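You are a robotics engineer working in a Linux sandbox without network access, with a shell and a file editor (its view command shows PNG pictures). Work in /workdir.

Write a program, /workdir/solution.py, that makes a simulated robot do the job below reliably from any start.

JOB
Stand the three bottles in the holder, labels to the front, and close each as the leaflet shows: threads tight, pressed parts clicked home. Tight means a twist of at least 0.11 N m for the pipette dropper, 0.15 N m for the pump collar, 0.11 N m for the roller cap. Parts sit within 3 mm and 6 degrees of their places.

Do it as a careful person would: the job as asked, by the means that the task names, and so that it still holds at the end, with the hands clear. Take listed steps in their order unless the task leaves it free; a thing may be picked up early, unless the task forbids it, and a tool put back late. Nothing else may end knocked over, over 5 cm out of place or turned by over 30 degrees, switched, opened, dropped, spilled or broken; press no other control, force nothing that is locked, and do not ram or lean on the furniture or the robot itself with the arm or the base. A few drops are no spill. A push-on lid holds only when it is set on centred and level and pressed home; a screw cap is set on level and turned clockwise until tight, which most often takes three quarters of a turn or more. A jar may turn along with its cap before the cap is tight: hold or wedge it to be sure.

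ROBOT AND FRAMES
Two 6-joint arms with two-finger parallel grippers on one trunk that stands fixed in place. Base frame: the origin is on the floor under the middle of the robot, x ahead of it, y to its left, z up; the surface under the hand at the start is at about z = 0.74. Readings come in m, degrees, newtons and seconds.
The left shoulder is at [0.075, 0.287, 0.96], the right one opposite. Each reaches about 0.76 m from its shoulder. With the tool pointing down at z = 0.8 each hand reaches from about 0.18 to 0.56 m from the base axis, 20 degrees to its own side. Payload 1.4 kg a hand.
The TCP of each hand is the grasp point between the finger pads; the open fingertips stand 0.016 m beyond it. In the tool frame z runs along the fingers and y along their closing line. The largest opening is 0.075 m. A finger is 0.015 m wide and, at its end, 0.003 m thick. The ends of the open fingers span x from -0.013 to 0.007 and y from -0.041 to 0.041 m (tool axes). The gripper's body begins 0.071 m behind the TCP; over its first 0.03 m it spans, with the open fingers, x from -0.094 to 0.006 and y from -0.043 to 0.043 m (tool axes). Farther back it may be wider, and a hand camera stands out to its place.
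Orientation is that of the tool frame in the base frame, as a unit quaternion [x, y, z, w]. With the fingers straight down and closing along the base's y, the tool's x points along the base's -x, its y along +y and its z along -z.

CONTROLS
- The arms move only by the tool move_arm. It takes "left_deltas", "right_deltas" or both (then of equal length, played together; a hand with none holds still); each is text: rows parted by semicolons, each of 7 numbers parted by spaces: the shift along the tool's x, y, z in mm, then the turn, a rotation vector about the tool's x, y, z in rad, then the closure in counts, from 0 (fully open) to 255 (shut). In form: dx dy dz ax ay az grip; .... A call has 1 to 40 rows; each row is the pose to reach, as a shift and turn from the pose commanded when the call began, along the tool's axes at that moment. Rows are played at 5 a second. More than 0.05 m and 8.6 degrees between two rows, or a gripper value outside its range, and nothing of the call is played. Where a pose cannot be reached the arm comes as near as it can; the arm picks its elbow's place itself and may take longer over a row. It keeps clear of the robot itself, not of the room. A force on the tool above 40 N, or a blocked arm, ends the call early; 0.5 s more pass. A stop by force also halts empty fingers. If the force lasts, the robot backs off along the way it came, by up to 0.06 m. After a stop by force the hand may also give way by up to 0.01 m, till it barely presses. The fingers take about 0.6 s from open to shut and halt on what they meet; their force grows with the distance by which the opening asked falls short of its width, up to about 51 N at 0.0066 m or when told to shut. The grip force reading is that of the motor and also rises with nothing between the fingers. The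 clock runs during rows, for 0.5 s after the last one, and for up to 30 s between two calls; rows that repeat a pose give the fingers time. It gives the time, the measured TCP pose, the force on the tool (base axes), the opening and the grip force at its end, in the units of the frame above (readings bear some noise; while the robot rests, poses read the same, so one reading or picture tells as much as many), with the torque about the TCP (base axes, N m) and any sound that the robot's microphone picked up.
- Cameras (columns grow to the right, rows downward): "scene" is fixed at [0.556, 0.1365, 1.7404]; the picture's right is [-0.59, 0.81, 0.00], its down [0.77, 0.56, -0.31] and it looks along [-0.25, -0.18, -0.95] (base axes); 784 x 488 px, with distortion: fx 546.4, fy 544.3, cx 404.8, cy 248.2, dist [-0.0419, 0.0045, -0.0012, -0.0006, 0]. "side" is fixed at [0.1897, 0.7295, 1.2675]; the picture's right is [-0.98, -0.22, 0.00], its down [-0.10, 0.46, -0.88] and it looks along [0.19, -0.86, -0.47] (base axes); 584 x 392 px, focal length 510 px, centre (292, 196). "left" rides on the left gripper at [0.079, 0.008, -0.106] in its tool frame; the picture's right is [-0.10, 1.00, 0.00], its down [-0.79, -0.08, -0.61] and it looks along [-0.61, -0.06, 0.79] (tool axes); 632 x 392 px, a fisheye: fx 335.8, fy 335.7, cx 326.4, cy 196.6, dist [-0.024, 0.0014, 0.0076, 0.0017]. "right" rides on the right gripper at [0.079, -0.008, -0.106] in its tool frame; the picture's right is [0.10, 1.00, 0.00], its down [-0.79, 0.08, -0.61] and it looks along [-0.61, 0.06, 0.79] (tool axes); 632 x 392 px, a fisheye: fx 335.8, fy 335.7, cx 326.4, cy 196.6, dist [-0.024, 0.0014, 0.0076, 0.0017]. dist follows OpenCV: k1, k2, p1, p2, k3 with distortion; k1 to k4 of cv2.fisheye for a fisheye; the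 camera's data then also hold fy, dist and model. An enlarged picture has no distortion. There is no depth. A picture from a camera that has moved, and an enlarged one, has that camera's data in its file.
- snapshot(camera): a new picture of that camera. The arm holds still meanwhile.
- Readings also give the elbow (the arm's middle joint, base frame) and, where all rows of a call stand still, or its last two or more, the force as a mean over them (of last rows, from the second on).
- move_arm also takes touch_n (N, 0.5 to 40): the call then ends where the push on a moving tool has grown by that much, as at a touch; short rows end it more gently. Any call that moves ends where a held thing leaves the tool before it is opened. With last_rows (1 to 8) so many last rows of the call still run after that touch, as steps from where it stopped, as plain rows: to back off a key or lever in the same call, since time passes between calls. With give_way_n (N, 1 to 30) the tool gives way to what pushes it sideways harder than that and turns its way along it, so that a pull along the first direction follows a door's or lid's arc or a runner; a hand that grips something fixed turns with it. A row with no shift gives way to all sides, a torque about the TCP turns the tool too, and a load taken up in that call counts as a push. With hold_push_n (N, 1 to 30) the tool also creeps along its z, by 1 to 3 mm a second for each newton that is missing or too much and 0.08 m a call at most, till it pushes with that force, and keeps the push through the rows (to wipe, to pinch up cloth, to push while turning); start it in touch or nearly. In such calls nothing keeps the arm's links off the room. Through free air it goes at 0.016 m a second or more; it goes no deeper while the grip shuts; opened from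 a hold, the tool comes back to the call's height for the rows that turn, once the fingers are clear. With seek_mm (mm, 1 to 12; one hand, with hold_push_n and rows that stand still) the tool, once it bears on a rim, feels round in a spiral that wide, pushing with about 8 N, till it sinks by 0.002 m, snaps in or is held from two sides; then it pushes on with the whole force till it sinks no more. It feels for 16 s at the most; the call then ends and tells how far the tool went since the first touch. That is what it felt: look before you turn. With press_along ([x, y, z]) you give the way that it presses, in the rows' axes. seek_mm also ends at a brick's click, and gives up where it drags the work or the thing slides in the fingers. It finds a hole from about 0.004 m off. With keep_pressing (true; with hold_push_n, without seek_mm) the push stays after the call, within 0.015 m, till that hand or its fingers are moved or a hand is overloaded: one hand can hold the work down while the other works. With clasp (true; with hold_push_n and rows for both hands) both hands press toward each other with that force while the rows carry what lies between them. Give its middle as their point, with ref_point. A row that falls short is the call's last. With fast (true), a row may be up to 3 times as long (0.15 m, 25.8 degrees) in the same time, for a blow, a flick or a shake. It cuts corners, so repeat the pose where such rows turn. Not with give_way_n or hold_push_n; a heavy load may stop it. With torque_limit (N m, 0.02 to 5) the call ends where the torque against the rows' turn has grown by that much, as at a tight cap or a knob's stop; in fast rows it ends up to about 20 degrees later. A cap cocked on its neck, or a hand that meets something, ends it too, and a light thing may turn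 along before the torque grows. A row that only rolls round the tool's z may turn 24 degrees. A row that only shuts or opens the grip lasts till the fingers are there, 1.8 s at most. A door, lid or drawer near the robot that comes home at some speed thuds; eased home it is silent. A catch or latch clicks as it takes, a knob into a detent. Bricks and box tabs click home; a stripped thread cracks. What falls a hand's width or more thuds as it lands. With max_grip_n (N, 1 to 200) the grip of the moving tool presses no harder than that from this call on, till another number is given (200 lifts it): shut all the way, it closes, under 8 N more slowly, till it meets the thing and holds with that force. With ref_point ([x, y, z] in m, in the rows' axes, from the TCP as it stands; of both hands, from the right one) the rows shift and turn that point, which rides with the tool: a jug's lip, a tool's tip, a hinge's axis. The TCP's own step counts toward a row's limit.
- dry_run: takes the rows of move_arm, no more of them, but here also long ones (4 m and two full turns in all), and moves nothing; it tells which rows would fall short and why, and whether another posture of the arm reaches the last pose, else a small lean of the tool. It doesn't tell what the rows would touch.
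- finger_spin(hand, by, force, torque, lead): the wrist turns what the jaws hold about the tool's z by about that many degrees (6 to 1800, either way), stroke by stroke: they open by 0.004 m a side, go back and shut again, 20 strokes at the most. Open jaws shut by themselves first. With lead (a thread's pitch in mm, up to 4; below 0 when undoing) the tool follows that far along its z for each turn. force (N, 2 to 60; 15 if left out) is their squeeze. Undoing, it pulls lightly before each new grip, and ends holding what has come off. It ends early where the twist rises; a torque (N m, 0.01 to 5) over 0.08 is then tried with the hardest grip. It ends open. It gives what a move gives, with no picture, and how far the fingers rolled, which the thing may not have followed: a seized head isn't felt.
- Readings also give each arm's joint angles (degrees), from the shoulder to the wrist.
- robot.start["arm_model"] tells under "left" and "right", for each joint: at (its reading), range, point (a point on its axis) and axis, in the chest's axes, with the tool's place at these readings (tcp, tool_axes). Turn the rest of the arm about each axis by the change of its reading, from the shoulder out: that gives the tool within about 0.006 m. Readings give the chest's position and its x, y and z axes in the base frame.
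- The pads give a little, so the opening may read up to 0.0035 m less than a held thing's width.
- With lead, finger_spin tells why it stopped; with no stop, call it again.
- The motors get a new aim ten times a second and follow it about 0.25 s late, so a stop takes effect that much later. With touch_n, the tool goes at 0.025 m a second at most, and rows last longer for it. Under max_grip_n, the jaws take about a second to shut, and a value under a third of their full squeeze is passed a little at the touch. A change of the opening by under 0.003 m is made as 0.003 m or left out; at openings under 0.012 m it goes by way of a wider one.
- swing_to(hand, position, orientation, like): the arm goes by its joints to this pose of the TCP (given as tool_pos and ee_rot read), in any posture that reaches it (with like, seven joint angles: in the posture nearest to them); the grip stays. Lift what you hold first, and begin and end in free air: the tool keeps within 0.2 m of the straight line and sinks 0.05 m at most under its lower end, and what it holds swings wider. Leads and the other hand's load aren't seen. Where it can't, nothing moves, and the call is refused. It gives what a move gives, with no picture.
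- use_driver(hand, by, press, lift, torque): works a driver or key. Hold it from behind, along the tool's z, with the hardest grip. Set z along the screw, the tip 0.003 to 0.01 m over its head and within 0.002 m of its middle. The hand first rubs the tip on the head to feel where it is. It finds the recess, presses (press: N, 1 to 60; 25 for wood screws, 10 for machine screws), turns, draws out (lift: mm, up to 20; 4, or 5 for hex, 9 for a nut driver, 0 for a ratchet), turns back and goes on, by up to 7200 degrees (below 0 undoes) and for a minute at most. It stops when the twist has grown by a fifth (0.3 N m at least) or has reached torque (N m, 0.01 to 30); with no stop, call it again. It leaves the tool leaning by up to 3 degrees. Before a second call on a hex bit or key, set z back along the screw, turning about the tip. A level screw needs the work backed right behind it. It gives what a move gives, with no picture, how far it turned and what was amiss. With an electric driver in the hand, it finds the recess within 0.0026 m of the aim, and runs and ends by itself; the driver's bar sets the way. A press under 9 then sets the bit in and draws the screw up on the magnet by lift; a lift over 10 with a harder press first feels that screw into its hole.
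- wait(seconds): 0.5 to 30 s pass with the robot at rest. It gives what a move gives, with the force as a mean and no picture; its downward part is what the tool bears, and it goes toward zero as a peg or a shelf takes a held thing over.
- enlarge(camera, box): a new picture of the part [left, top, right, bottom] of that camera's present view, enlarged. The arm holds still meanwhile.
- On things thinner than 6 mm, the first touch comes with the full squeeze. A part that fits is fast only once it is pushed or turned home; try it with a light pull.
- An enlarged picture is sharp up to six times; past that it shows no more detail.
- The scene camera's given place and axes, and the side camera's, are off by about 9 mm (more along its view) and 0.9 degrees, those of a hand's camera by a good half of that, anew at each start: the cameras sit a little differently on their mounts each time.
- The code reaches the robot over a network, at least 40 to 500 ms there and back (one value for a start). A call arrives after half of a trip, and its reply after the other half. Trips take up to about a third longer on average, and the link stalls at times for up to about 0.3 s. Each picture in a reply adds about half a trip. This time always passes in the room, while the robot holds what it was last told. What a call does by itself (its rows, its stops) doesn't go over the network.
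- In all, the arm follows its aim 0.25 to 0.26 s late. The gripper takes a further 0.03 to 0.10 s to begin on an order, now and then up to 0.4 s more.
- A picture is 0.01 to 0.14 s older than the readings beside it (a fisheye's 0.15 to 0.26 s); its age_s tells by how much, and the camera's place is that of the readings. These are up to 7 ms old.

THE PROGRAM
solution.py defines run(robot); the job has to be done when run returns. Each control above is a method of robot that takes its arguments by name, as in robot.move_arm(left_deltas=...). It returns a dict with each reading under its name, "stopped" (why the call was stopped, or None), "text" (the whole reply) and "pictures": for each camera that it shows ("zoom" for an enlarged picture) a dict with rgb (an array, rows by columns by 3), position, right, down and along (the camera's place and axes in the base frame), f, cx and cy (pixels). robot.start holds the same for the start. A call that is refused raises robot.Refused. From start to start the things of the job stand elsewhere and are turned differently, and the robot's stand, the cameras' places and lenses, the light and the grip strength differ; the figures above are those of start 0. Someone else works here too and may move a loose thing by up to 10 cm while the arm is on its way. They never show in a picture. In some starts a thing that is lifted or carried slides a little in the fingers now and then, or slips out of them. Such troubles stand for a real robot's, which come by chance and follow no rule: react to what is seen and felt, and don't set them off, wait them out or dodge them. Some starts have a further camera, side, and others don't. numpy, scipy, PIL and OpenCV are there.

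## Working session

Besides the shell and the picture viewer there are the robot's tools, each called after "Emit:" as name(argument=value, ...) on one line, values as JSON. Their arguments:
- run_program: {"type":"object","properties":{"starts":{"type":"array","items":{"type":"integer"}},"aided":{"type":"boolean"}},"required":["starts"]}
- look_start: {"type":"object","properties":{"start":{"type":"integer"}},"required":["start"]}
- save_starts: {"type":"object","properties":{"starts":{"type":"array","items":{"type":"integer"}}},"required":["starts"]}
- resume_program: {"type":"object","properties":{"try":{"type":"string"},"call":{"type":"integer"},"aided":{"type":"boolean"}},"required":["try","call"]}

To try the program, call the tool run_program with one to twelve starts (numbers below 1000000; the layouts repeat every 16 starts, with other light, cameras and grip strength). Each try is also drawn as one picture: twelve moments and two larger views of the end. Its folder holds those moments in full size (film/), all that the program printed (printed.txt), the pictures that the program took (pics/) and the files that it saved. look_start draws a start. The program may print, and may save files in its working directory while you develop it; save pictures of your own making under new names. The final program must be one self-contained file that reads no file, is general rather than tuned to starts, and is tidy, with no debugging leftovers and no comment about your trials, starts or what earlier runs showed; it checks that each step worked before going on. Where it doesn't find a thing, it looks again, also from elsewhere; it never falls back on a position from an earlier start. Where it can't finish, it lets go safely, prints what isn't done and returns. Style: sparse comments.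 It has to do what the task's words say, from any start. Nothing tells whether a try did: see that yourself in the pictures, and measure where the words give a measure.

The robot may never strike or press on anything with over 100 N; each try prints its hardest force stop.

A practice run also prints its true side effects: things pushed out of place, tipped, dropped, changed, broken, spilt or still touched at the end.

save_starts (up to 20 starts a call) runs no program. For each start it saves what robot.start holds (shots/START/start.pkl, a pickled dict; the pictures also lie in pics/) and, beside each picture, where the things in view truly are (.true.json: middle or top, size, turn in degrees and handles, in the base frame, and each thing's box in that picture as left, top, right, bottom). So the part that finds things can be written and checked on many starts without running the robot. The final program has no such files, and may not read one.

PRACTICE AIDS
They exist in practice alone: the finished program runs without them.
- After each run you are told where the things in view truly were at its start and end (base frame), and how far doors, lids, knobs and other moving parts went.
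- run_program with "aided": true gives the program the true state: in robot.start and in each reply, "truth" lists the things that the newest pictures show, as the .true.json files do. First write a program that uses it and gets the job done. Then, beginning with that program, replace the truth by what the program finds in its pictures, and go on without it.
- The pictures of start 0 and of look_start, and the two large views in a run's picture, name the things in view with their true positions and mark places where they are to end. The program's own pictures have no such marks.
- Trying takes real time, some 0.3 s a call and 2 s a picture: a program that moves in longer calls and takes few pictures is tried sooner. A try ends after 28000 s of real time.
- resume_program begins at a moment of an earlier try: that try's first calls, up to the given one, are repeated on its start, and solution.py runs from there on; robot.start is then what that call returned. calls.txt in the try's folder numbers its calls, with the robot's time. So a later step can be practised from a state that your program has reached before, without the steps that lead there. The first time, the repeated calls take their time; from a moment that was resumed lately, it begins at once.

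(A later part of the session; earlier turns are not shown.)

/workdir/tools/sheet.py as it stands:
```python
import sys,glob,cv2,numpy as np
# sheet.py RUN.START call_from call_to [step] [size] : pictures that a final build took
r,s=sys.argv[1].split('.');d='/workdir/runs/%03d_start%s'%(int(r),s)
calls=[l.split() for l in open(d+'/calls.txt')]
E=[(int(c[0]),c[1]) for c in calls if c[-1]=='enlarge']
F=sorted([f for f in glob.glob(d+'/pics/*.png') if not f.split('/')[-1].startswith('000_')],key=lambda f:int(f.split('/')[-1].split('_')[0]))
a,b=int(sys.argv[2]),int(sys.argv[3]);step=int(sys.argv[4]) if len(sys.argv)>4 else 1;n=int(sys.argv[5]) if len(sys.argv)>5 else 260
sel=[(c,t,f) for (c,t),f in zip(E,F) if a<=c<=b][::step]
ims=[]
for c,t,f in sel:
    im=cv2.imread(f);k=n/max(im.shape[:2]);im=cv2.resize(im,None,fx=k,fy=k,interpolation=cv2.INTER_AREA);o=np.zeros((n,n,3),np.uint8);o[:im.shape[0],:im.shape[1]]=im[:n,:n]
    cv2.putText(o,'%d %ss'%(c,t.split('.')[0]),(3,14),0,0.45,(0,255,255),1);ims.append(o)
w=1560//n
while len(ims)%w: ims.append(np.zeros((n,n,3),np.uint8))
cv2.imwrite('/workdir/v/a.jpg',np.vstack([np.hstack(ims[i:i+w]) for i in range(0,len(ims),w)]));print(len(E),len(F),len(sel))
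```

Emit:
run_program(starts=[1028,1029,1030,1031,1036,1039,1040,1042,1043,1047,1055,1058])

```text
start 1028: the program ran to its end; ended at 1234 s after 634 calls; force stops 0; side effects: none; picture: runs/059_start1028/film.png
truly, at the start (base frame, m): capping holder middle [0.544, -0.163, 0.758], turned -22.0 degrees; dropper show bottle middle [0.587, 0.021, 0.781], turned -126.0 degrees; spray show bottle middle [0.579, 0.13, 0.781], turned -126.0 degrees; roller show bottle middle [0.64, 0.086, 0.781], turned -126.0 degrees; spray pump middle [0.602, -0.401, 0.789], turned -85.0 degrees; neck wiper middle [0.528, -0.322, 0.75], turned -85.0 degrees; pipette dropper middle [0.487, -0.451, 0.757], turned 82.0 degrees; pump collar middle [0.537, -0.421, 0.751], turned -85.0 degrees; spray button middle [0.46, -0.378, 0.751], turned -85.0 degrees; spray cover middle [0.525, 0.169, 0.767], turned -126.0 degrees; roller ball middle [0.532, -0.371, 0.755], turned -85.0 degrees; roller cap middle [0.494, 0.088, 0.759], turned -126.0 degrees; closure tray middle [0.527, -0.372, 0.774], turned -85.0 degrees
truly, at the end (base frame, m): capping holder middle [0.544, -0.163, 0.758], turned -22.0 degrees; dropper show bottle middle [0.486, -0.135, 0.791], turned -25.0 degrees; spray show bottle middle [0.545, -0.159, 0.791], turned -22.0 degrees; roller show bottle middle [0.605, -0.183, 0.791], turned -24.0 degrees; spray pump middle [0.545, -0.16, 0.809], turned -85.0 degrees; neck wiper middle [0.486, -0.135, 0.827], turned -52.0 degrees; pipette dropper middle [0.486, -0.135, 0.815], turned 3.0 degrees; pump collar middle [0.545, -0.159, 0.827], turned -117.0 degrees; spray button middle [0.545, -0.16, 0.85], turned -59.0 degrees; spray cover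 middle [0.545, -0.159, 0.84], turned -160.0 degrees; roller ball middle [0.605, -0.183, 0.831], turned -73.0 degrees; roller cap middle [0.605, -0.183, 0.832], turned -151.0 degrees

start 1029: the program ran to its end; ended at 1138 s after 513 calls; force stops 0; side effects: none; picture: runs/059_start1029/film.png
truly, at the start (base frame, m): capping holder middle [0.441, -0.154, 0.758], turned 21.0 degrees; dropper show bottle middle [0.527, 0.104, 0.781], turned -76.0 degrees; spray show bottle middle [0.439, 0.169, 0.781], turned -76.0 degrees; roller show bottle middle [0.512, 0.187, 0.781], turned -76.0 degrees; spray pump middle [0.492, -0.384, 0.789], turned -88.0 degrees; neck wiper middle [0.422, -0.3, 0.75], turned -88.0 degrees; pipette dropper middle [0.337, -0.38, 0.756], turned 74.0 degrees; pump collar middle [0.426, -0.4, 0.751], turned -88.0 degrees; spray button middle [0.351, -0.353, 0.751], turned -88.0 degrees; spray cover middle [0.374, 0.153, 0.767], turned -76.0 degrees; roller ball middle [0.424, -0.35, 0.755], turned -88.0 degrees; roller cap middle [0.415, 0.077, 0.759], turned -76.0 degrees; closure tray middle [0.419, -0.35, 0.774], turned -88.0 degrees; face cloth middle [0.596, 0.366, 0.758], its own corners [[0.694, 0.454, 0.756], [0.505, 0.455, 0.747], [0.496, 0.303, 0.747], [0.694, 0.276, 0.751]], 39% lying open; face cloth tray middle [0.595, 0.365, 0.76], turned -90.0 degrees; show bottle leaflet middle [0.729, -0.144, 0.873], turned -87.0 degrees
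truly, at the end (base frame, m): capping holder middle [0.441, -0.154, 0.758], turned 21.0 degrees; dropper show bottle middle [0.38, -0.173, 0.791], turned 19.0 degrees; spray show bottle middle [0.439, -0.15, 0.791], turned 21.0 degrees; roller show bottle middle [0.499, -0.127, 0.791], turned 19.0 degrees; spray pump middle [0.439, -0.15, 0.809], turned -60.0 degrees; neck wiper middle [0.38, -0.173, 0.827], turned -68.0 degrees; pipette dropper middle [0.38, -0.173, 0.815], turned -70.0 degrees; pump collar middle [0.439, -0.15, 0.827], turned -83.0 degrees; spray button middle [0.439, -0.15, 0.85], turned -58.0 degrees; spray cover middle [0.439, -0.15, 0.84], turned -101.0 degrees; roller ball middle [0.499, -0.127, 0.831], turned -69.0 degrees; roller cap middle [0.499, -0.127, 0.832], turned -108.0 degrees

start 1030: the program ran to its end; ended at 867 s after 483 calls; force stops 0; side effects: none; picture: runs/059_start1030/film.png
truly, at the start (base frame, m): capping holder middle [0.426, -0.129, 0.758], turned -63.0 degrees; dropper show bottle middle [0.52, 0.117, 0.781], turned -79.0 degrees; spray show bottle middle [0.435, 0.186, 0.781], turned -79.0 degrees; roller show bottle middle [0.509, 0.201, 0.781], turned -79.0 degrees; spray pump middle [0.492, -0.406, 0.789], turned -90.0 degrees; neck wiper middle [0.425, -0.32, 0.751], turned -91.0 degrees; pipette dropper middle [0.379, -0.333, 0.756], turned -56.0 degrees; pump collar middle [0.425, -0.42, 0.751], turned -90.0 degrees; spray button middle [0.352, -0.37, 0.751], turned -90.0 degrees; spray cover middle [0.369, 0.173, 0.767], turned -79.0 degrees; roller ball middle [0.425, -0.37, 0.755], turned -90.0 degrees; roller cap middle [0.407, 0.095, 0.759], turned -79.0 degrees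; face cloth middle [0.596, 0.366, 0.758], its own corners [[0.694, 0.454, 0.756], [0.505, 0.455, 0.747], [0.496, 0.303, 0.747], [0.694, 0.276, 0.751]], 39% lying open; show bottle tray middle [0.448, 0.146, 0.745], turned -79.0 degrees; face cloth tray middle [0.595, 0.365, 0.76], turned -90.0 degrees; closure tray middle [0.42, -0.37, 0.774], turned -90.0 degrees
truly, at the end (base frame, m): capping holder middle [0.426, -0.129, 0.758], turned -63.0 degrees; dropper show bottle middle [0.401, -0.07, 0.791], turned -65.0 degrees; spray show bottle middle [0.43, -0.127, 0.791], turned -63.0 degrees; roller show bottle middle [0.459, -0.184, 0.791], turned -65.0 degrees; spray pump middle [0.43, -0.127, 0.809], turned -56.0 degrees; neck wiper middle [0.401, -0.07, 0.827], turned -55.0 degrees; pipette dropper middle [0.401, -0.07, 0.815], turned -84.0 degrees; pump collar middle [0.43, -0.127, 0.827], turned -79.0 degrees; spray button middle [0.43, -0.127, 0.85], turned -52.0 degrees; spray cover middle [0.43, -0.127, 0.84], turned -113.0 degrees; roller ball middle [0.459, -0.184, 0.831], turned -75.0 degrees; roller cap middle [0.459, -0.184, 0.832], turned -104.0 degrees

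start 1031: the program ran to its end; ended at 894 s after 513 calls; force stops 0; side effects: none; picture: runs/059_start1031/film.png
truly, at the start (base frame, m): capping holder middle [0.461, -0.114, 0.758], turned -36.0 degrees; dropper show bottle middle [0.533, 0.044, 0.781], turned -92.0 degrees; spray show bottle middle [0.466, 0.13, 0.781], turned -92.0 degrees; roller show bottle middle [0.541, 0.127, 0.781], turned -92.0 degrees; spray pump middle [0.485, -0.381, 0.789], turned -91.0 degrees; neck wiper middle [0.42, -0.293, 0.75], turned -91.0 degrees; pipette dropper middle [0.345, -0.366, 0.756], turned 34.0 degrees; pump collar middle [0.418, -0.393, 0.751], turned -91.0 degrees; spray button middle [0.35, -0.34, 0.752], turned -91.0 degrees; spray cover middle [0.399, 0.132, 0.767], turned -92.0 degrees; roller ball middle [0.419, -0.343, 0.755], turned -91.0 degrees; roller cap middle [0.418, 0.047, 0.759], turned -92.0 degrees; closure tray middle [0.414, -0.343, 0.774], turned -91.0 degrees; face cloth middle [0.596, 0.366, 0.758], its own corners [[0.694, 0.454, 0.756], [0.505, 0.455, 0.747], [0.496, 0.303, 0.747], [0.694, 0.276, 0.751]], 39% lying open; face cloth tray middle [0.595, 0.365, 0.76], turned -90.0 degrees; show bottle tray middle [0.47, 0.088, 0.745], turned -92.0 degrees
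truly, at the end (base frame, m): capping holder middle [0.461, -0.114, 0.758], turned -36.0 degrees; dropper show bottle middle [0.411, -0.074, 0.791], turned -38.0 degrees; spray show bottle middle [0.463, -0.111, 0.791], turned -35.0 degrees; roller show bottle middle [0.516, -0.148, 0.791], turned -38.0 degrees; spray pump middle [0.463, -0.111, 0.809], turned -62.0 degrees; neck wiper middle [0.411, -0.074, 0.827], turned -50.0 degrees; pipette dropper middle [0.411, -0.074, 0.815], turned -42.0 degrees; pump collar middle [0.463, -0.111, 0.827], turned -57.0 degrees; spray button middle [0.463, -0.111, 0.85], turned -55.0 degrees; spray cover middle [0.463, -0.111, 0.84], turned -111.0 degrees; roller ball middle [0.516, -0.148, 0.831], turned -59.0 degrees; roller cap middle [0.516, -0.148, 0.832], turned -112.0 degrees

start 1036: the program ran to its end; ended at 1226 s after 544 calls; force stops 0; side effects: none; picture: runs/059_start1036/film.png
truly, at the start (base frame, m): capping holder middle [0.499, 0.06, 0.758], turned -11.0 degrees; dropper show bottle middle [0.604, 0.236, 0.781], turned -88.0 degrees; spray show bottle middle [0.53, 0.317, 0.781], turned -88.0 degrees; roller show bottle middle [0.605, 0.32, 0.781], turned -88.0 degrees; spray pump middle [0.582, -0.255, 0.789], turned -100.0 degrees; neck wiper middle [0.531, -0.158, 0.75], turned -100.0 degrees; pipette dropper middle [0.524, -0.269, 0.761], turned 15.0 degrees; pump collar middle [0.513, -0.257, 0.751], turned -100.0 degrees; spray button middle [0.45, -0.195, 0.751], turned -100.0 degrees; spray cover middle [0.463, 0.314, 0.767], turned -88.0 degrees; roller ball middle [0.522, -0.208, 0.755], turned -100.0 degrees; roller cap middle [0.489, 0.231, 0.759], turned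 -88.0 degrees; show bottle tray middle [0.537, 0.275, 0.745], turned -88.0 degrees; closure tray middle [0.517, -0.207, 0.774], turned -100.0 degrees
truly, at the end (base frame, m): capping holder middle [0.499, 0.06, 0.758], turned -11.0 degrees; dropper show bottle middle [0.437, 0.076, 0.791], turned -14.0 degrees; spray show bottle middle [0.5, 0.063, 0.791], turned -11.0 degrees; roller show bottle middle [0.562, 0.051, 0.791], turned -13.0 degrees; spray pump middle [0.5, 0.063, 0.809], turned -86.0 degrees; neck wiper middle [0.437, 0.076, 0.827], turned -66.0 degrees; pipette dropper middle [0.437, 0.076, 0.815], turned -161.0 degrees; pump collar middle [0.5, 0.063, 0.827], turned -78.0 degrees; spray button middle [0.5, 0.063, 0.85], turned -73.0 degrees; spray cover middle [0.5, 0.063, 0.84], turned -122.0 degrees; roller ball middle [0.562, 0.051, 0.831], turned -106.0 degrees; roller cap middle [0.562, 0.051, 0.832], turned -101.0 degrees

start 1039: the program ran to its end; ended at 1283 s after 632 calls; force stops 0; side effects: none; picture: runs/059_start1039/film.png
truly, at the start (base frame, m): capping holder middle [0.513, 0.033, 0.758], turned -66.0 degrees; dropper show bottle middle [0.577, 0.238, 0.781], turned -96.0 degrees; spray show bottle middle [0.515, 0.328, 0.781], turned -96.0 degrees; roller show bottle middle [0.59, 0.321, 0.781], turned -96.0 degrees; spray pump middle [0.538, -0.257, 0.789], turned -90.0 degrees; neck wiper middle [0.476, -0.166, 0.751], turned -71.0 degrees; pipette dropper middle [0.481, -0.142, 0.761], turned 31.0 degrees; pump collar middle [0.471, -0.271, 0.751], turned -90.0 degrees; spray button middle [0.398, -0.22, 0.751], turned -90.0 degrees; spray cover middle [0.448, 0.335, 0.767], turned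 -96.0 degrees; roller ball middle [0.471, -0.221, 0.755], turned -90.0 degrees; roller cap middle [0.462, 0.249, 0.759], turned -96.0 degrees; show bottle tray middle [0.516, 0.286, 0.745], turned -96.0 degrees; closure tray middle [0.466, -0.221, 0.774], turned -90.0 degrees
truly, at the end (base frame, m): capping holder middle [0.513, 0.033, 0.758], turned -66.0 degrees; dropper show bottle middle [0.491, 0.093, 0.791], turned -69.0 degrees; spray show bottle middle [0.516, 0.034, 0.791], turned -67.0 degrees; roller show bottle middle [0.542, -0.024, 0.791], turned -69.0 degrees; spray pump middle [0.516, 0.034, 0.809], turned -37.0 degrees; neck wiper middle [0.491, 0.093, 0.827], turned -121.0 degrees; pipette dropper middle [0.491, 0.093, 0.815], turned 79.0 degrees; pump collar middle [0.516, 0.034, 0.827], turned -76.0 degrees; spray button middle [0.516, 0.034, 0.85], turned -69.0 degrees; spray cover middle [0.516, 0.034, 0.84], turned -126.0 degrees; roller ball middle [0.542, -0.024, 0.831], turned -71.0 degrees; roller cap middle [0.542, -0.024, 0.832], turned -115.0 degrees

start 1040: the program ran to its end; ended at 1788 s after 831 calls; force stops 1, the hardest at 44 N; side effects: none; picture: runs/059_start1040/film.png
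truly, at the start (base frame, m): capping holder middle [0.39, -0.1, 0.758], turned -134.0 degrees; dropper show bottle middle [0.471, 0.17, 0.781], turned -86.0 degrees; spray show bottle middle [0.395, 0.249, 0.781], turned -86.0 degrees; roller show bottle middle [0.47, 0.254, 0.781], turned -86.0 degrees; spray pump middle [0.442, -0.356, 0.789], turned -90.0 degrees; neck wiper middle [0.375, -0.271, 0.75], turned -91.0 degrees; pipette dropper middle [0.362, -0.264, 0.756], turned -162.0 degrees; pump collar middle [0.375, -0.37, 0.751], turned -90.0 degrees; spray button middle [0.302, -0.32, 0.751], turned -90.0 degrees; spray cover middle [0.328, 0.244, 0.767], turned -86.0 degrees; roller ball middle [0.375, -0.32, 0.755], turned -90.0 degrees; roller cap middle [0.356, 0.162, 0.759], turned -86.0 degrees; closure tray middle [0.37, -0.32, 0.774], turned -90.0 degrees; face cloth middle [0.546, 0.416, 0.758], its own corners [[0.644, 0.504, 0.756], [0.455, 0.505, 0.747], [0.446, 0.353, 0.747], [0.644, 0.326, 0.751]], 39% lying open; face cloth tray middle [0.545, 0.415, 0.76], turned -90.0 degrees; show bottle tray middle [0.403, 0.207, 0.745], turned -86.0 degrees
truly, at the end (base frame, m): capping holder middle [0.39, -0.1, 0.758], turned -134.0 degrees; dropper show bottle middle [0.437, -0.057, 0.791], turned -135.0 degrees; spray show bottle middle [0.327, -0.309, 0.761], turned -170.0 degrees; roller show bottle middle [0.349, -0.149, 0.791], turned -136.0 degrees; spray pump middle [0.323, -0.291, 0.761], turned -170.0 degrees; pipette dropper middle [0.437, -0.057, 0.815], turned 124.0 degrees; pump collar middle [0.32, -0.274, 0.761], turned -170.0 degrees; spray button middle [0.316, -0.251, 0.761], turned 10.0 degrees; spray cover middle [0.411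, 0.179, 0.767], turned -72.0 degrees; roller ball middle [0.349, -0.149, 0.831], turned -56.0 degrees; roller cap middle [0.349, -0.149, 0.832], turned -102.0 degrees
Not done: the green bottle (something keeps the green bottle from going down).
Not done: the button (it didn't get home).
Not done: the cover (the green bottle isn't where it was).

start 1042: the program ran to its end; ended at 1240 s after 538 calls; force stops 0; side effects: none; picture: runs/059_start1042/film.png
truly, at the start (base frame, m): capping holder middle [0.391, -0.19, 0.758], turned -172.0 degrees; dropper show bottle middle [0.533, 0.057, 0.781], turned -86.0 degrees; spray show bottle middle [0.457, 0.136, 0.781], turned -86.0 degrees; roller show bottle middle [0.532, 0.141, 0.781], turned -86.0 degrees; spray pump middle [0.483, -0.41, 0.789], turned -92.0 degrees; neck wiper middle [0.419, -0.322, 0.75], turned -92.0 degrees; pipette dropper middle [0.32, -0.43, 0.757], turned 35.0 degrees; pump collar middle [0.416, -0.422, 0.751], turned -92.0 degrees; spray button middle [0.344, -0.37, 0.751], turned -92.0 degrees; spray cover middle [0.391, 0.131, 0.767], turned -86.0 degrees; roller ball middle [0.417, -0.372, 0.755], turned -92.0 degrees; roller cap middle [0.418, 0.049, 0.759], turned -86.0 degrees; closure tray middle [0.412, -0.372, 0.774], turned -92.0 degrees; face cloth middle [0.596, 0.366, 0.758], its own corners [[0.694, 0.454, 0.756], [0.505, 0.455, 0.747], [0.496, 0.303, 0.747], [0.694, 0.276, 0.751]], 39% lying open; face cloth tray middle [0.595, 0.365, 0.76], turned -90.0 degrees; show bottle tray middle [0.465, 0.094, 0.745], turned -86.0 degrees
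truly, at the end (base frame, m): capping holder middle [0.391, -0.19, 0.758], turned -172.0 degrees; dropper show bottle middle [0.455, -0.186, 0.791], turned -175.0 degrees; spray show bottle middle [0.392, -0.195, 0.791], turned -174.0 degrees; roller show bottle middle [0.328, -0.203, 0.791], turned -174.0 degrees; spray pump middle [0.392, -0.195, 0.809], turned -131.0 degrees; neck wiper middle [0.455, -0.186, 0.827], turned -76.0 degrees; pipette dropper middle [0.455, -0.186, 0.815], turned -57.0 degrees; pump collar middle [0.392, -0.195, 0.827], turned -119.0 degrees; spray button middle [0.392, -0.195, 0.85], turned -56.0 degrees; spray cover middle [0.392, -0.195, 0.84], turned -120.0 degrees; roller ball middle [0.328, -0.203, 0.831], turned -66.0 degrees; roller cap middle [0.328, -0.203, 0.832], turned -111.0 degrees

start 1043: the program ran to its end; ended at 1096 s after 553 calls; force stops 0; side effects: none; picture: runs/059_start1043/film.png
truly, at the start (base frame, m): capping holder middle [0.493, -0.075, 0.758], turned -154.0 degrees; dropper show bottle middle [0.609, 0.079, 0.781], turned -88.0 degrees; spray show bottle middle [0.536, 0.16, 0.781], turned -88.0 degrees; roller show bottle middle [0.611, 0.163, 0.781], turned -88.0 degrees; spray pump middle [0.605, -0.407, 0.789], turned -88.0 degrees; neck wiper middle [0.535, -0.323, 0.75], turned -88.0 degrees; pipette dropper middle [0.605, -0.28, 0.754], turned 151.0 degrees; pump collar middle [0.538, -0.423, 0.751], turned -88.0 degrees; spray button middle [0.464, -0.375, 0.751], turned -88.0 degrees; spray cover middle [0.469, 0.158, 0.767], turned -88.0 degrees; roller ball middle [0.537, -0.373, 0.755], turned -88.0 degrees; roller cap middle [0.494, 0.075, 0.759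], turned -88.0 degrees; show bottle tray middle [0.543, 0.119, 0.745], turned -88.0 degrees; closure tray middle [0.532, -0.373, 0.774], turned -88.0 degrees
truly, at the end (base frame, m): capping holder middle [0.493, -0.075, 0.758], turned -154.0 degrees; dropper show bottle middle [0.553, -0.05, 0.791], turned -156.0 degrees; spray show bottle middle [0.495, -0.078, 0.791], turned -154.0 degrees; roller show bottle middle [0.438, -0.107, 0.791], turned -156.0 degrees; spray pump middle [0.495, -0.078, 0.809], turned -73.0 degrees; neck wiper middle [0.553, -0.05, 0.827], turned -64.0 degrees; pipette dropper middle [0.553, -0.05, 0.815], turned -88.0 degrees; pump collar middle [0.495, -0.078, 0.827], turned -58.0 degrees; spray button middle [0.495, -0.078, 0.85], turned -56.0 degrees; spray cover middle [0.495, -0.078, 0.84], turned -113.0 degrees; roller ball middle [0.438, -0.107, 0.831], turned -75.0 degrees; roller cap middle [0.438, -0.107, 0.832], turned -105.0 degrees

start 1047: the program ran to its end; ended at 948 s after 505 calls; force stops 0; side effects: none; picture: runs/059_start1047/film.png
truly, at the start (base frame, m): capping holder middle [0.461, -0.114, 0.758], turned -36.0 degrees; dropper show bottle middle [0.533, 0.044, 0.781], turned -92.0 degrees; spray show bottle middle [0.466, 0.13, 0.781], turned -92.0 degrees; roller show bottle middle [0.541, 0.127, 0.781], turned -92.0 degrees; spray pump middle [0.485, -0.381, 0.789], turned -91.0 degrees; neck wiper middle [0.42, -0.293, 0.75], turned -91.0 degrees; pipette dropper middle [0.345, -0.366, 0.756], turned 34.0 degrees; pump collar middle [0.418, -0.393, 0.751], turned -91.0 degrees; spray button middle [0.35, -0.34, 0.752], turned -91.0 degrees; spray cover middle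 [0.399, 0.132, 0.767], turned -92.0 degrees; roller ball middle [0.419, -0.343, 0.755], turned -91.0 degrees; roller cap middle [0.418, 0.047, 0.759], turned -92.0 degrees; closure tray middle [0.414, -0.343, 0.774], turned -91.0 degrees; show bottle tray middle [0.47, 0.088, 0.745], turned -92.0 degrees; face cloth middle [0.596, 0.366, 0.758], its own corners [[0.694, 0.454, 0.756], [0.505, 0.455, 0.747], [0.496, 0.303, 0.747], [0.694, 0.276, 0.751]], 39% lying open; face cloth tray middle [0.595, 0.365, 0.76], turned -90.0 degrees
truly, at the end (base frame, m): capping holder middle [0.461, -0.114, 0.758], turned -36.0 degrees; dropper show bottle middle [0.411, -0.074, 0.791], turned -38.0 degrees; spray show bottle middle [0.463, -0.111, 0.791], turned -35.0 degrees; roller show bottle middle [0.515, -0.148, 0.791], turned -38.0 degrees; spray pump middle [0.462, -0.112, 0.809], turned -37.0 degrees; neck wiper middle [0.411, -0.074, 0.827], turned -51.0 degrees; pipette dropper middle [0.411, -0.074, 0.815], turned -128.0 degrees; pump collar middle [0.463, -0.111, 0.827], turned -60.0 degrees; spray button middle [0.462, -0.112, 0.85], turned -46.0 degrees; spray cover middle [0.463, -0.111, 0.84], turned -120.0 degrees; roller ball middle [0.515, -0.148, 0.831], turned -59.0 degrees; roller cap middle [0.515, -0.148, 0.832], turned -130.0 degrees

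start 1055: the program ran to its end; ended at 1318 s after 634 calls; force stops 0; side effects: none; picture: runs/059_start1055/film.png
truly, at the start (base frame, m): capping holder middle [0.513, 0.033, 0.758], turned -66.0 degrees; dropper show bottle middle [0.577, 0.238, 0.781], turned -96.0 degrees; spray show bottle middle [0.515, 0.328, 0.781], turned -96.0 degrees; roller show bottle middle [0.59, 0.321, 0.781], turned -96.0 degrees; spray pump middle [0.538, -0.257, 0.789], turned -90.0 degrees; neck wiper middle [0.476, -0.166, 0.751], turned -71.0 degrees; pipette dropper middle [0.481, -0.142, 0.761], turned 31.0 degrees; pump collar middle [0.471, -0.271, 0.751], turned -90.0 degrees; spray button middle [0.398, -0.22, 0.751], turned -90.0 degrees; spray cover middle [0.448, 0.335, 0.767], turned -96.0 degrees; roller ball middle [0.471, -0.221, 0.755], turned -90.0 degrees; roller cap middle [0.462, 0.249, 0.759], turned -96.0 degrees; closure tray middle [0.466, -0.221, 0.774], turned -90.0 degrees; show bottle tray middle [0.516, 0.286, 0.745], turned -96.0 degrees
truly, at the end (base frame, m): capping holder middle [0.513, 0.033, 0.758], turned -66.0 degrees; dropper show bottle middle [0.491, 0.093, 0.791], turned -69.0 degrees; spray show bottle middle [0.516, 0.035, 0.791], turned -66.0 degrees; roller show bottle middle [0.542, -0.024, 0.791], turned -68.0 degrees; spray pump middle [0.516, 0.035, 0.809], turned -60.0 degrees; neck wiper middle [0.491, 0.093, 0.827], turned -91.0 degrees; pipette dropper middle [0.491, 0.093, 0.815], turned 146.0 degrees; pump collar middle [0.516, 0.035, 0.827], turned -59.0 degrees; spray button middle [0.516, 0.035, 0.85], turned -70.0 degrees; spray cover middle [0.516, 0.035, 0.84], turned -125.0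 degrees; roller ball middle [0.542, -0.024, 0.831], turned -83.0 degrees; roller cap middle [0.542, -0.024, 0.832], turned -125.0 degrees

start 1058: the program ran to its end; ended at 1113 s after 551 calls; force stops 0; side effects: none; picture: runs/059_start1058/film.png
truly, at the start (base frame, m): capping holder middle [0.391, -0.19, 0.758], turned -172.0 degrees; dropper show bottle middle [0.533, 0.057, 0.781], turned -86.0 degrees; spray show bottle middle [0.457, 0.136, 0.781], turned -86.0 degrees; roller show bottle middle [0.532, 0.141, 0.781], turned -86.0 degrees; spray pump middle [0.483, -0.41, 0.789], turned -92.0 degrees; neck wiper middle [0.419, -0.322, 0.75], turned -92.0 degrees; pipette dropper middle [0.32, -0.43, 0.757], turned 35.0 degrees; pump collar middle [0.416, -0.422, 0.751], turned -92.0 degrees; spray button middle [0.344, -0.37, 0.751], turned -92.0 degrees; spray cover middle [0.391, 0.131, 0.767], turned -86.0 degrees; roller ball middle [0.417, -0.372, 0.755], turned -92.0 degrees; roller cap middle [0.418, 0.049, 0.759], turned -86.0 degrees; closure tray middle [0.412, -0.372, 0.774], turned -92.0 degrees; face cloth middle [0.596, 0.366, 0.758], its own corners [[0.694, 0.454, 0.756], [0.505, 0.455, 0.747], [0.496, 0.303, 0.747], [0.694, 0.276, 0.751]], 39% lying open; face cloth tray middle [0.595, 0.365, 0.76], turned -90.0 degrees; show bottle tray middle [0.465, 0.094, 0.745], turned -86.0 degrees
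truly, at the end (base frame, m): capping holder middle [0.391, -0.19, 0.758], turned -172.0 degrees; dropper show bottle middle [0.455, -0.186, 0.791], turned -175.0 degrees; spray show bottle middle [0.392, -0.194, 0.791], turned -172.0 degrees; roller show bottle middle [0.328, -0.203, 0.791], turned -175.0 degrees; spray pump middle [0.391, -0.194, 0.809], turned -70.0 degrees; neck wiper middle [0.455, -0.186, 0.827], turned -77.0 degrees; pipette dropper middle [0.455, -0.186, 0.815], turned 79.0 degrees; pump collar middle [0.392, -0.194, 0.827], turned -104.0 degrees; spray button middle [0.391, -0.194, 0.85], turned -55.0 degrees; spray cover middle [0.392, -0.194, 0.84], turned -119.0 degrees; roller ball middle [0.328, -0.203, 0.831], turned -56.0 degrees; roller cap middle [0.328, -0.203, 0.832], turned -108.0 degrees
```

View /workdir/runs/059_start1040/film.png

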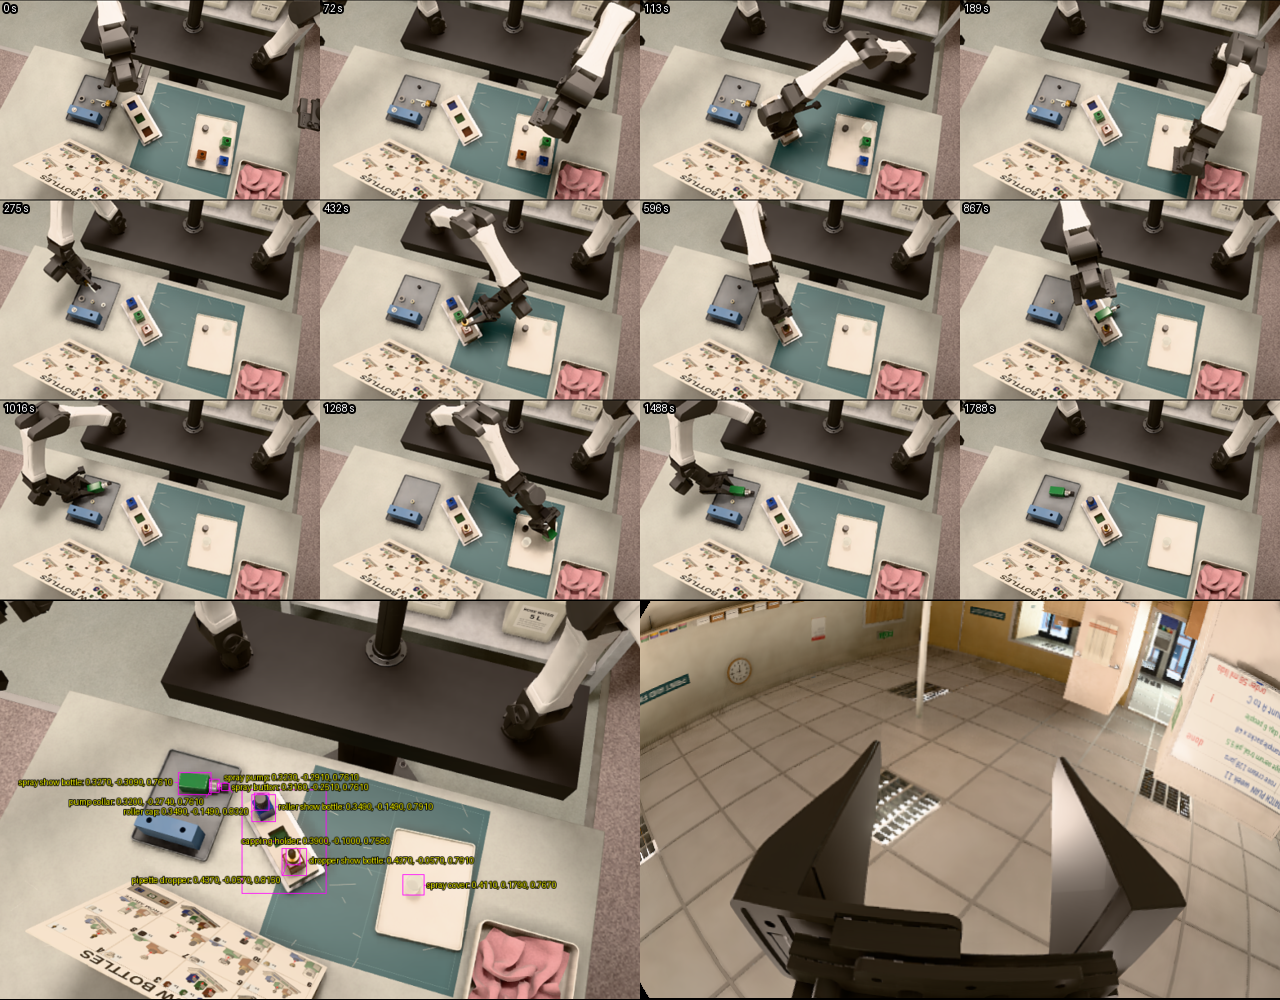

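```bash
cd /workdir
awk '$2>500 && $2<900' runs/059_start1040/calls.txt | awk '{printf "%s:%s:%s ", $1,$2,substr($4,1,1)} END{print ""}' | fold -w 200; grep -v "#D$" src/k_job.py | sed -n 1,105p
```

```text
255:500.5:m 256:502.1:m 257:503.7:m 258:505.2:m 259:508.2:m 260:508.3:e 261:510.3:m 262:512.5:m 263:513.5:m 264:514.5:m 265:515.6:m 266:516.6:m 267:517.7:m 268:518.7:m 269:519.7:m 270:521.2:m 271:523.
2:m 272:523.3:e 273:527.3:m 274:527.4:e 275:529.0:m 276:534.1:m 277:534.2:e 278:536.4:m 279:538.9:m 280:539.0:e 281:542.9:m 282:543.0:e 283:543.3:e 284:545.2:m 285:549.0:m 286:549.2:e 287:551.8:m 288:
551.9:e 289:554.1:m 290:555.9:m 291:557.4:m 292:558.6:m 293:560.1:m 294:560.2:e 295:564.8:m 296:564.9:e 297:566.1:m 298:566.3:e 299:568.1:m 300:573.1:m 301:573.3:e 302:575.1:m 303:576.3:m 304:576.5:e 
305:580.3:m 306:580.5:e 307:580.8:e 308:582.5:m 309:586.3:m 310:586.5:e 311:590.6:m 312:590.7:e 313:593.9:m 314:594.0:e 315:595.6:m 316:597.1:m 317:598.3:m 318:598.4:e 319:602.6:m 320:602.7:e 321:604.
6:m 322:609.6:m 323:609.8:e 324:611.8:m 325:615.5:m 326:616.9:m 327:619.7:m 328:619.9:e 329:622.0:m 330:625.7:m 331:626.9:m 332:629.8:m 333:629.9:e 334:631.7:m 335:633.4:m 336:635.1:m 337:636.7:m 338:
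638.4:m 339:639.8:m 340:642.6:m 341:642.7:e 342:644.5:m 343:646.2:m 344:647.8:m 345:649.5:m 346:651.1:m 347:652.5:m 348:655.4:m 349:655.5:e 350:657.3:m 351:658.9:m 352:661.0:m 353:662.7:m 354:664.1:m 
355:665.6:m 356:665.7:e 357:670.5:m 358:670.6:e 359:672.2:m 360:677.3:m 361:677.4:e 362:679.4:m 363:680.8:m 364:681.0:e 365:685.4:m 366:685.5:e 367:685.8:e 368:687.7:m 369:691.6:m 370:691.7:e 371:695.
9:m 372:696.0:e 373:698.8:m 374:698.9:e 375:700.3:m 376:701.3:m 377:703.0:m 378:704.0:m 379:705.4:m 380:706.7:m 381:706.8:e 382:712.0:m 383:712.8:s 384:717.5:m 385:717.6:e 386:719.8:m 387:724.8:m 388:
724.9:e 389:727.0:m 390:728.2:m 391:728.3:e 392:732.9:m 393:733.0:e 394:733.3:e 395:735.0:m 396:738.8:m 397:739.0:e 398:743.1:m 399:743.2:e 400:745.9:m 401:749.2:m 402:749.3:e 403:751.4:m 404:752.9:m 
405:756.7:m 406:756.8:e 407:761.5:m 408:761.6:e 409:763.5:w 410:764.5:s 411:768.6:m 412:768.7:e 413:770.4:m 414:771.6:m 415:773.1:m 416:774.5:m 417:774.6:e 418:776.2:m 419:778.5:m 420:779.3:s 421:780.
7:m 422:783.2:m 423:783.3:e 424:785.1:m 425:790.1:m 426:790.3:e 427:794.3:m 428:794.5:e 429:796.7:m 430:797.9:m 431:798.0:e 432:802.0:m 433:802.1:e 434:802.4:e 435:804.2:w 436:805.3:s 437:809.3:m 438:
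809.4:e 439:810.8:m 440:812.3:m 441:813.5:m 442:814.9:m 443:815.1:e 444:816.7:m 445:818.9:m 446:819.7:s 447:821.2:m 448:825.2:m 449:829.5:m 450:829.6:e 451:835.5:e 452:838.8:m 453:838.9:e 454:844.7:e 
455:846.7:e 456:847.9:w 457:848.0:e 458:852.4:m 459:852.5:e 460:857.8:e 461:860.9:m 462:861.0:e 463:867.2:e 464:868.4:e 465:871.0:m 466:871.1:e 467:876.0:e 468:876.8:e 469:881.4:m 470:881.5:e 471:886.
4:e 472:891.9:m 473:892.0:e 474:897.4:e 475:898.4:e 
# ---------------------------------------------------------------- the job

def advance(cell, part):
    """Does the next step that the part needs."""
    seat = cell.seats[part.name]
    look_for_missed(cell)
    if part.name in CLOSURES and not part.known and part.last_seen is None:
        uncover(cell, part)
    for thing in (cell.holder, seat.base, part):
        find(cell, thing)
    if stands(part.pose()):
        find_label(cell, part)
    part.fastened &= part.parent is seat.base
    if part.name in SCREWED and seat.has(part):
        screw(cell, part, seat)
    elif part.name in PRESSED and seat.has(part) and part.just_set and not part.fastened:
        part.just_set = False
        press_in_place(cell, part, seat)
    elif not is_home(cell, part):
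        grasp, spot = plan_leg(cell, part)
        pick(cell, grasp)
        if spot is not None:
            return put_down(cell, grasp.arm, spot)
        part.just_set = True
        set_in(cell, grasp.arm, seat)
        if part.name in PRESSED and not grasp.hold.side:
            press(cell, grasp.arm, seat)
        leave_in(cell, grasp.arm, seat)
    if part.name in BOTTLES and seat.has(part):
        if len(part.faces) == 1:
            part.forget_label()
        find_label(cell, part)
    part.home = is_home(cell, part)
    if part.home and part.name in BOTTLES:
        seat.assume_height(part, 0, 0.2)
    elif part.home:
        part.put(seat.base, seat.local, doubt(0.1, 0.1, 0.1, 0))


def uncover(cell, part):
    """A part that hasn't shown yet may be under one that lies on its side; that one is set aside."""
    for other in cell.known():
        if other.loose() and not stands(other.pose()):
            part.last_seen = np.r_[other.centre()[:2], TABLE]
            cost, grasp, spot = plan_carry(cell, other, aside=True)
            if np.isfinite(cost):
                pick(cell, grasp)
                return put_down(cell, grasp.arm, spot)


def is_home(cell, part):
    seat = cell.seats[part.name]
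    if part.name in PRESSED:
        return part.known and part.fastened and part.parent is seat.base
    return part.known and seat.has(part) and seat.offset(part)[2] < 3 and (part.fastened or part.name not in SCREWED)


def recover(cell):
    """After a step that failed: puts down what a hand still holds, opens it and draws it up."""
    cell.call("wait", seconds=0.5)
    cell.forget_aims()
    for arm in cell.arms:
        part = arm.held
        if part and arm.grasp.hold.width - 6 < arm.width < arm.grasp.width() + 4:
            seat = cell.seats[part.name]
            if norm(seat.offset(part)[:2]) < 4 and seat.offset(part)[2] < max(seat.caught, seat.entry - 2):
                leave_in(cell, arm, seat)
            elif part.name in CLOSURES and drags_bottle(cell, arm, seat):
                bear_down(arm, seat.offset(part)[2], 3, 3)
                leave_in(cell, arm, seat)
            elif not (part.name == "pump" and stands(part.pose()) and hang_in_rack(cell, arm)):
                put_down(cell, arm, safe_spot(cell, arm), anyhow=True)
        elif part:
            arm.grasp = None
            part.lose()
        if arm.opening < arm.width + 1:
            let_go(arm, min(WIDEST, max(arm.width + 13, 30)))
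        arm.follow(arm.steps(arm.q, cell.lifted(arm, arm.q, TABLE + 140), 12))


def drags_bottle(cell, arm, seat):
    """Lifts a closure that is at its bottle's mouth a little, and tells whether the bottle hangs on it."""
    part, bottle = arm.held, seat.base
    if norm(seat.offset(part)[:2]) > 7 or seat.offset(part)[2] > seat.entry + 18:
        return False
    for _ in range(2):
        if seat.offset(part)[2] < seat.entry + 5:
            arm.follow(arm.line(raised(arm.tool.pose(), 6), 6))
    view, standing, off, fits = arm.picture(seat.mouth(), 170), bottle.local, seat.offset(part), []
    cell.see(view, arm, cell.holder)
    for shift in (np.zeros(3), off, off - seat.caught * UP):
        bottle.local = standing @ pose(shift)
        sighting = cell.sight(view, arm, bottle, [(bottle, doubt(1, 1.5, 2, 2))])
        fits += [sighting.fit] * (sighting.support > 0.45)
    bottle.local = standing
    seen = max(fits, key=lambda fit: fit.support, default=None)
    return bool(seen) and (arm.camera.pose() @ seen.T)[2, 3] > bottle.place()[2] + 4


def hang_in_rack(cell, arm):
    """The pump can't stand on its tube."""
    seat = Seat(cell.things["rack"], ON_RACK["pump"][0][:3, 3], *CLOSURES["pump"][2:])
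    with suppress(Failed):
        set_in(cell, arm, seat)
        leave_in(cell, arm, seat)
```

```bash
cd /workdir && python3 tools/sheet.py 59.1040 361 452 1 260
```

```text
277 277 30
```

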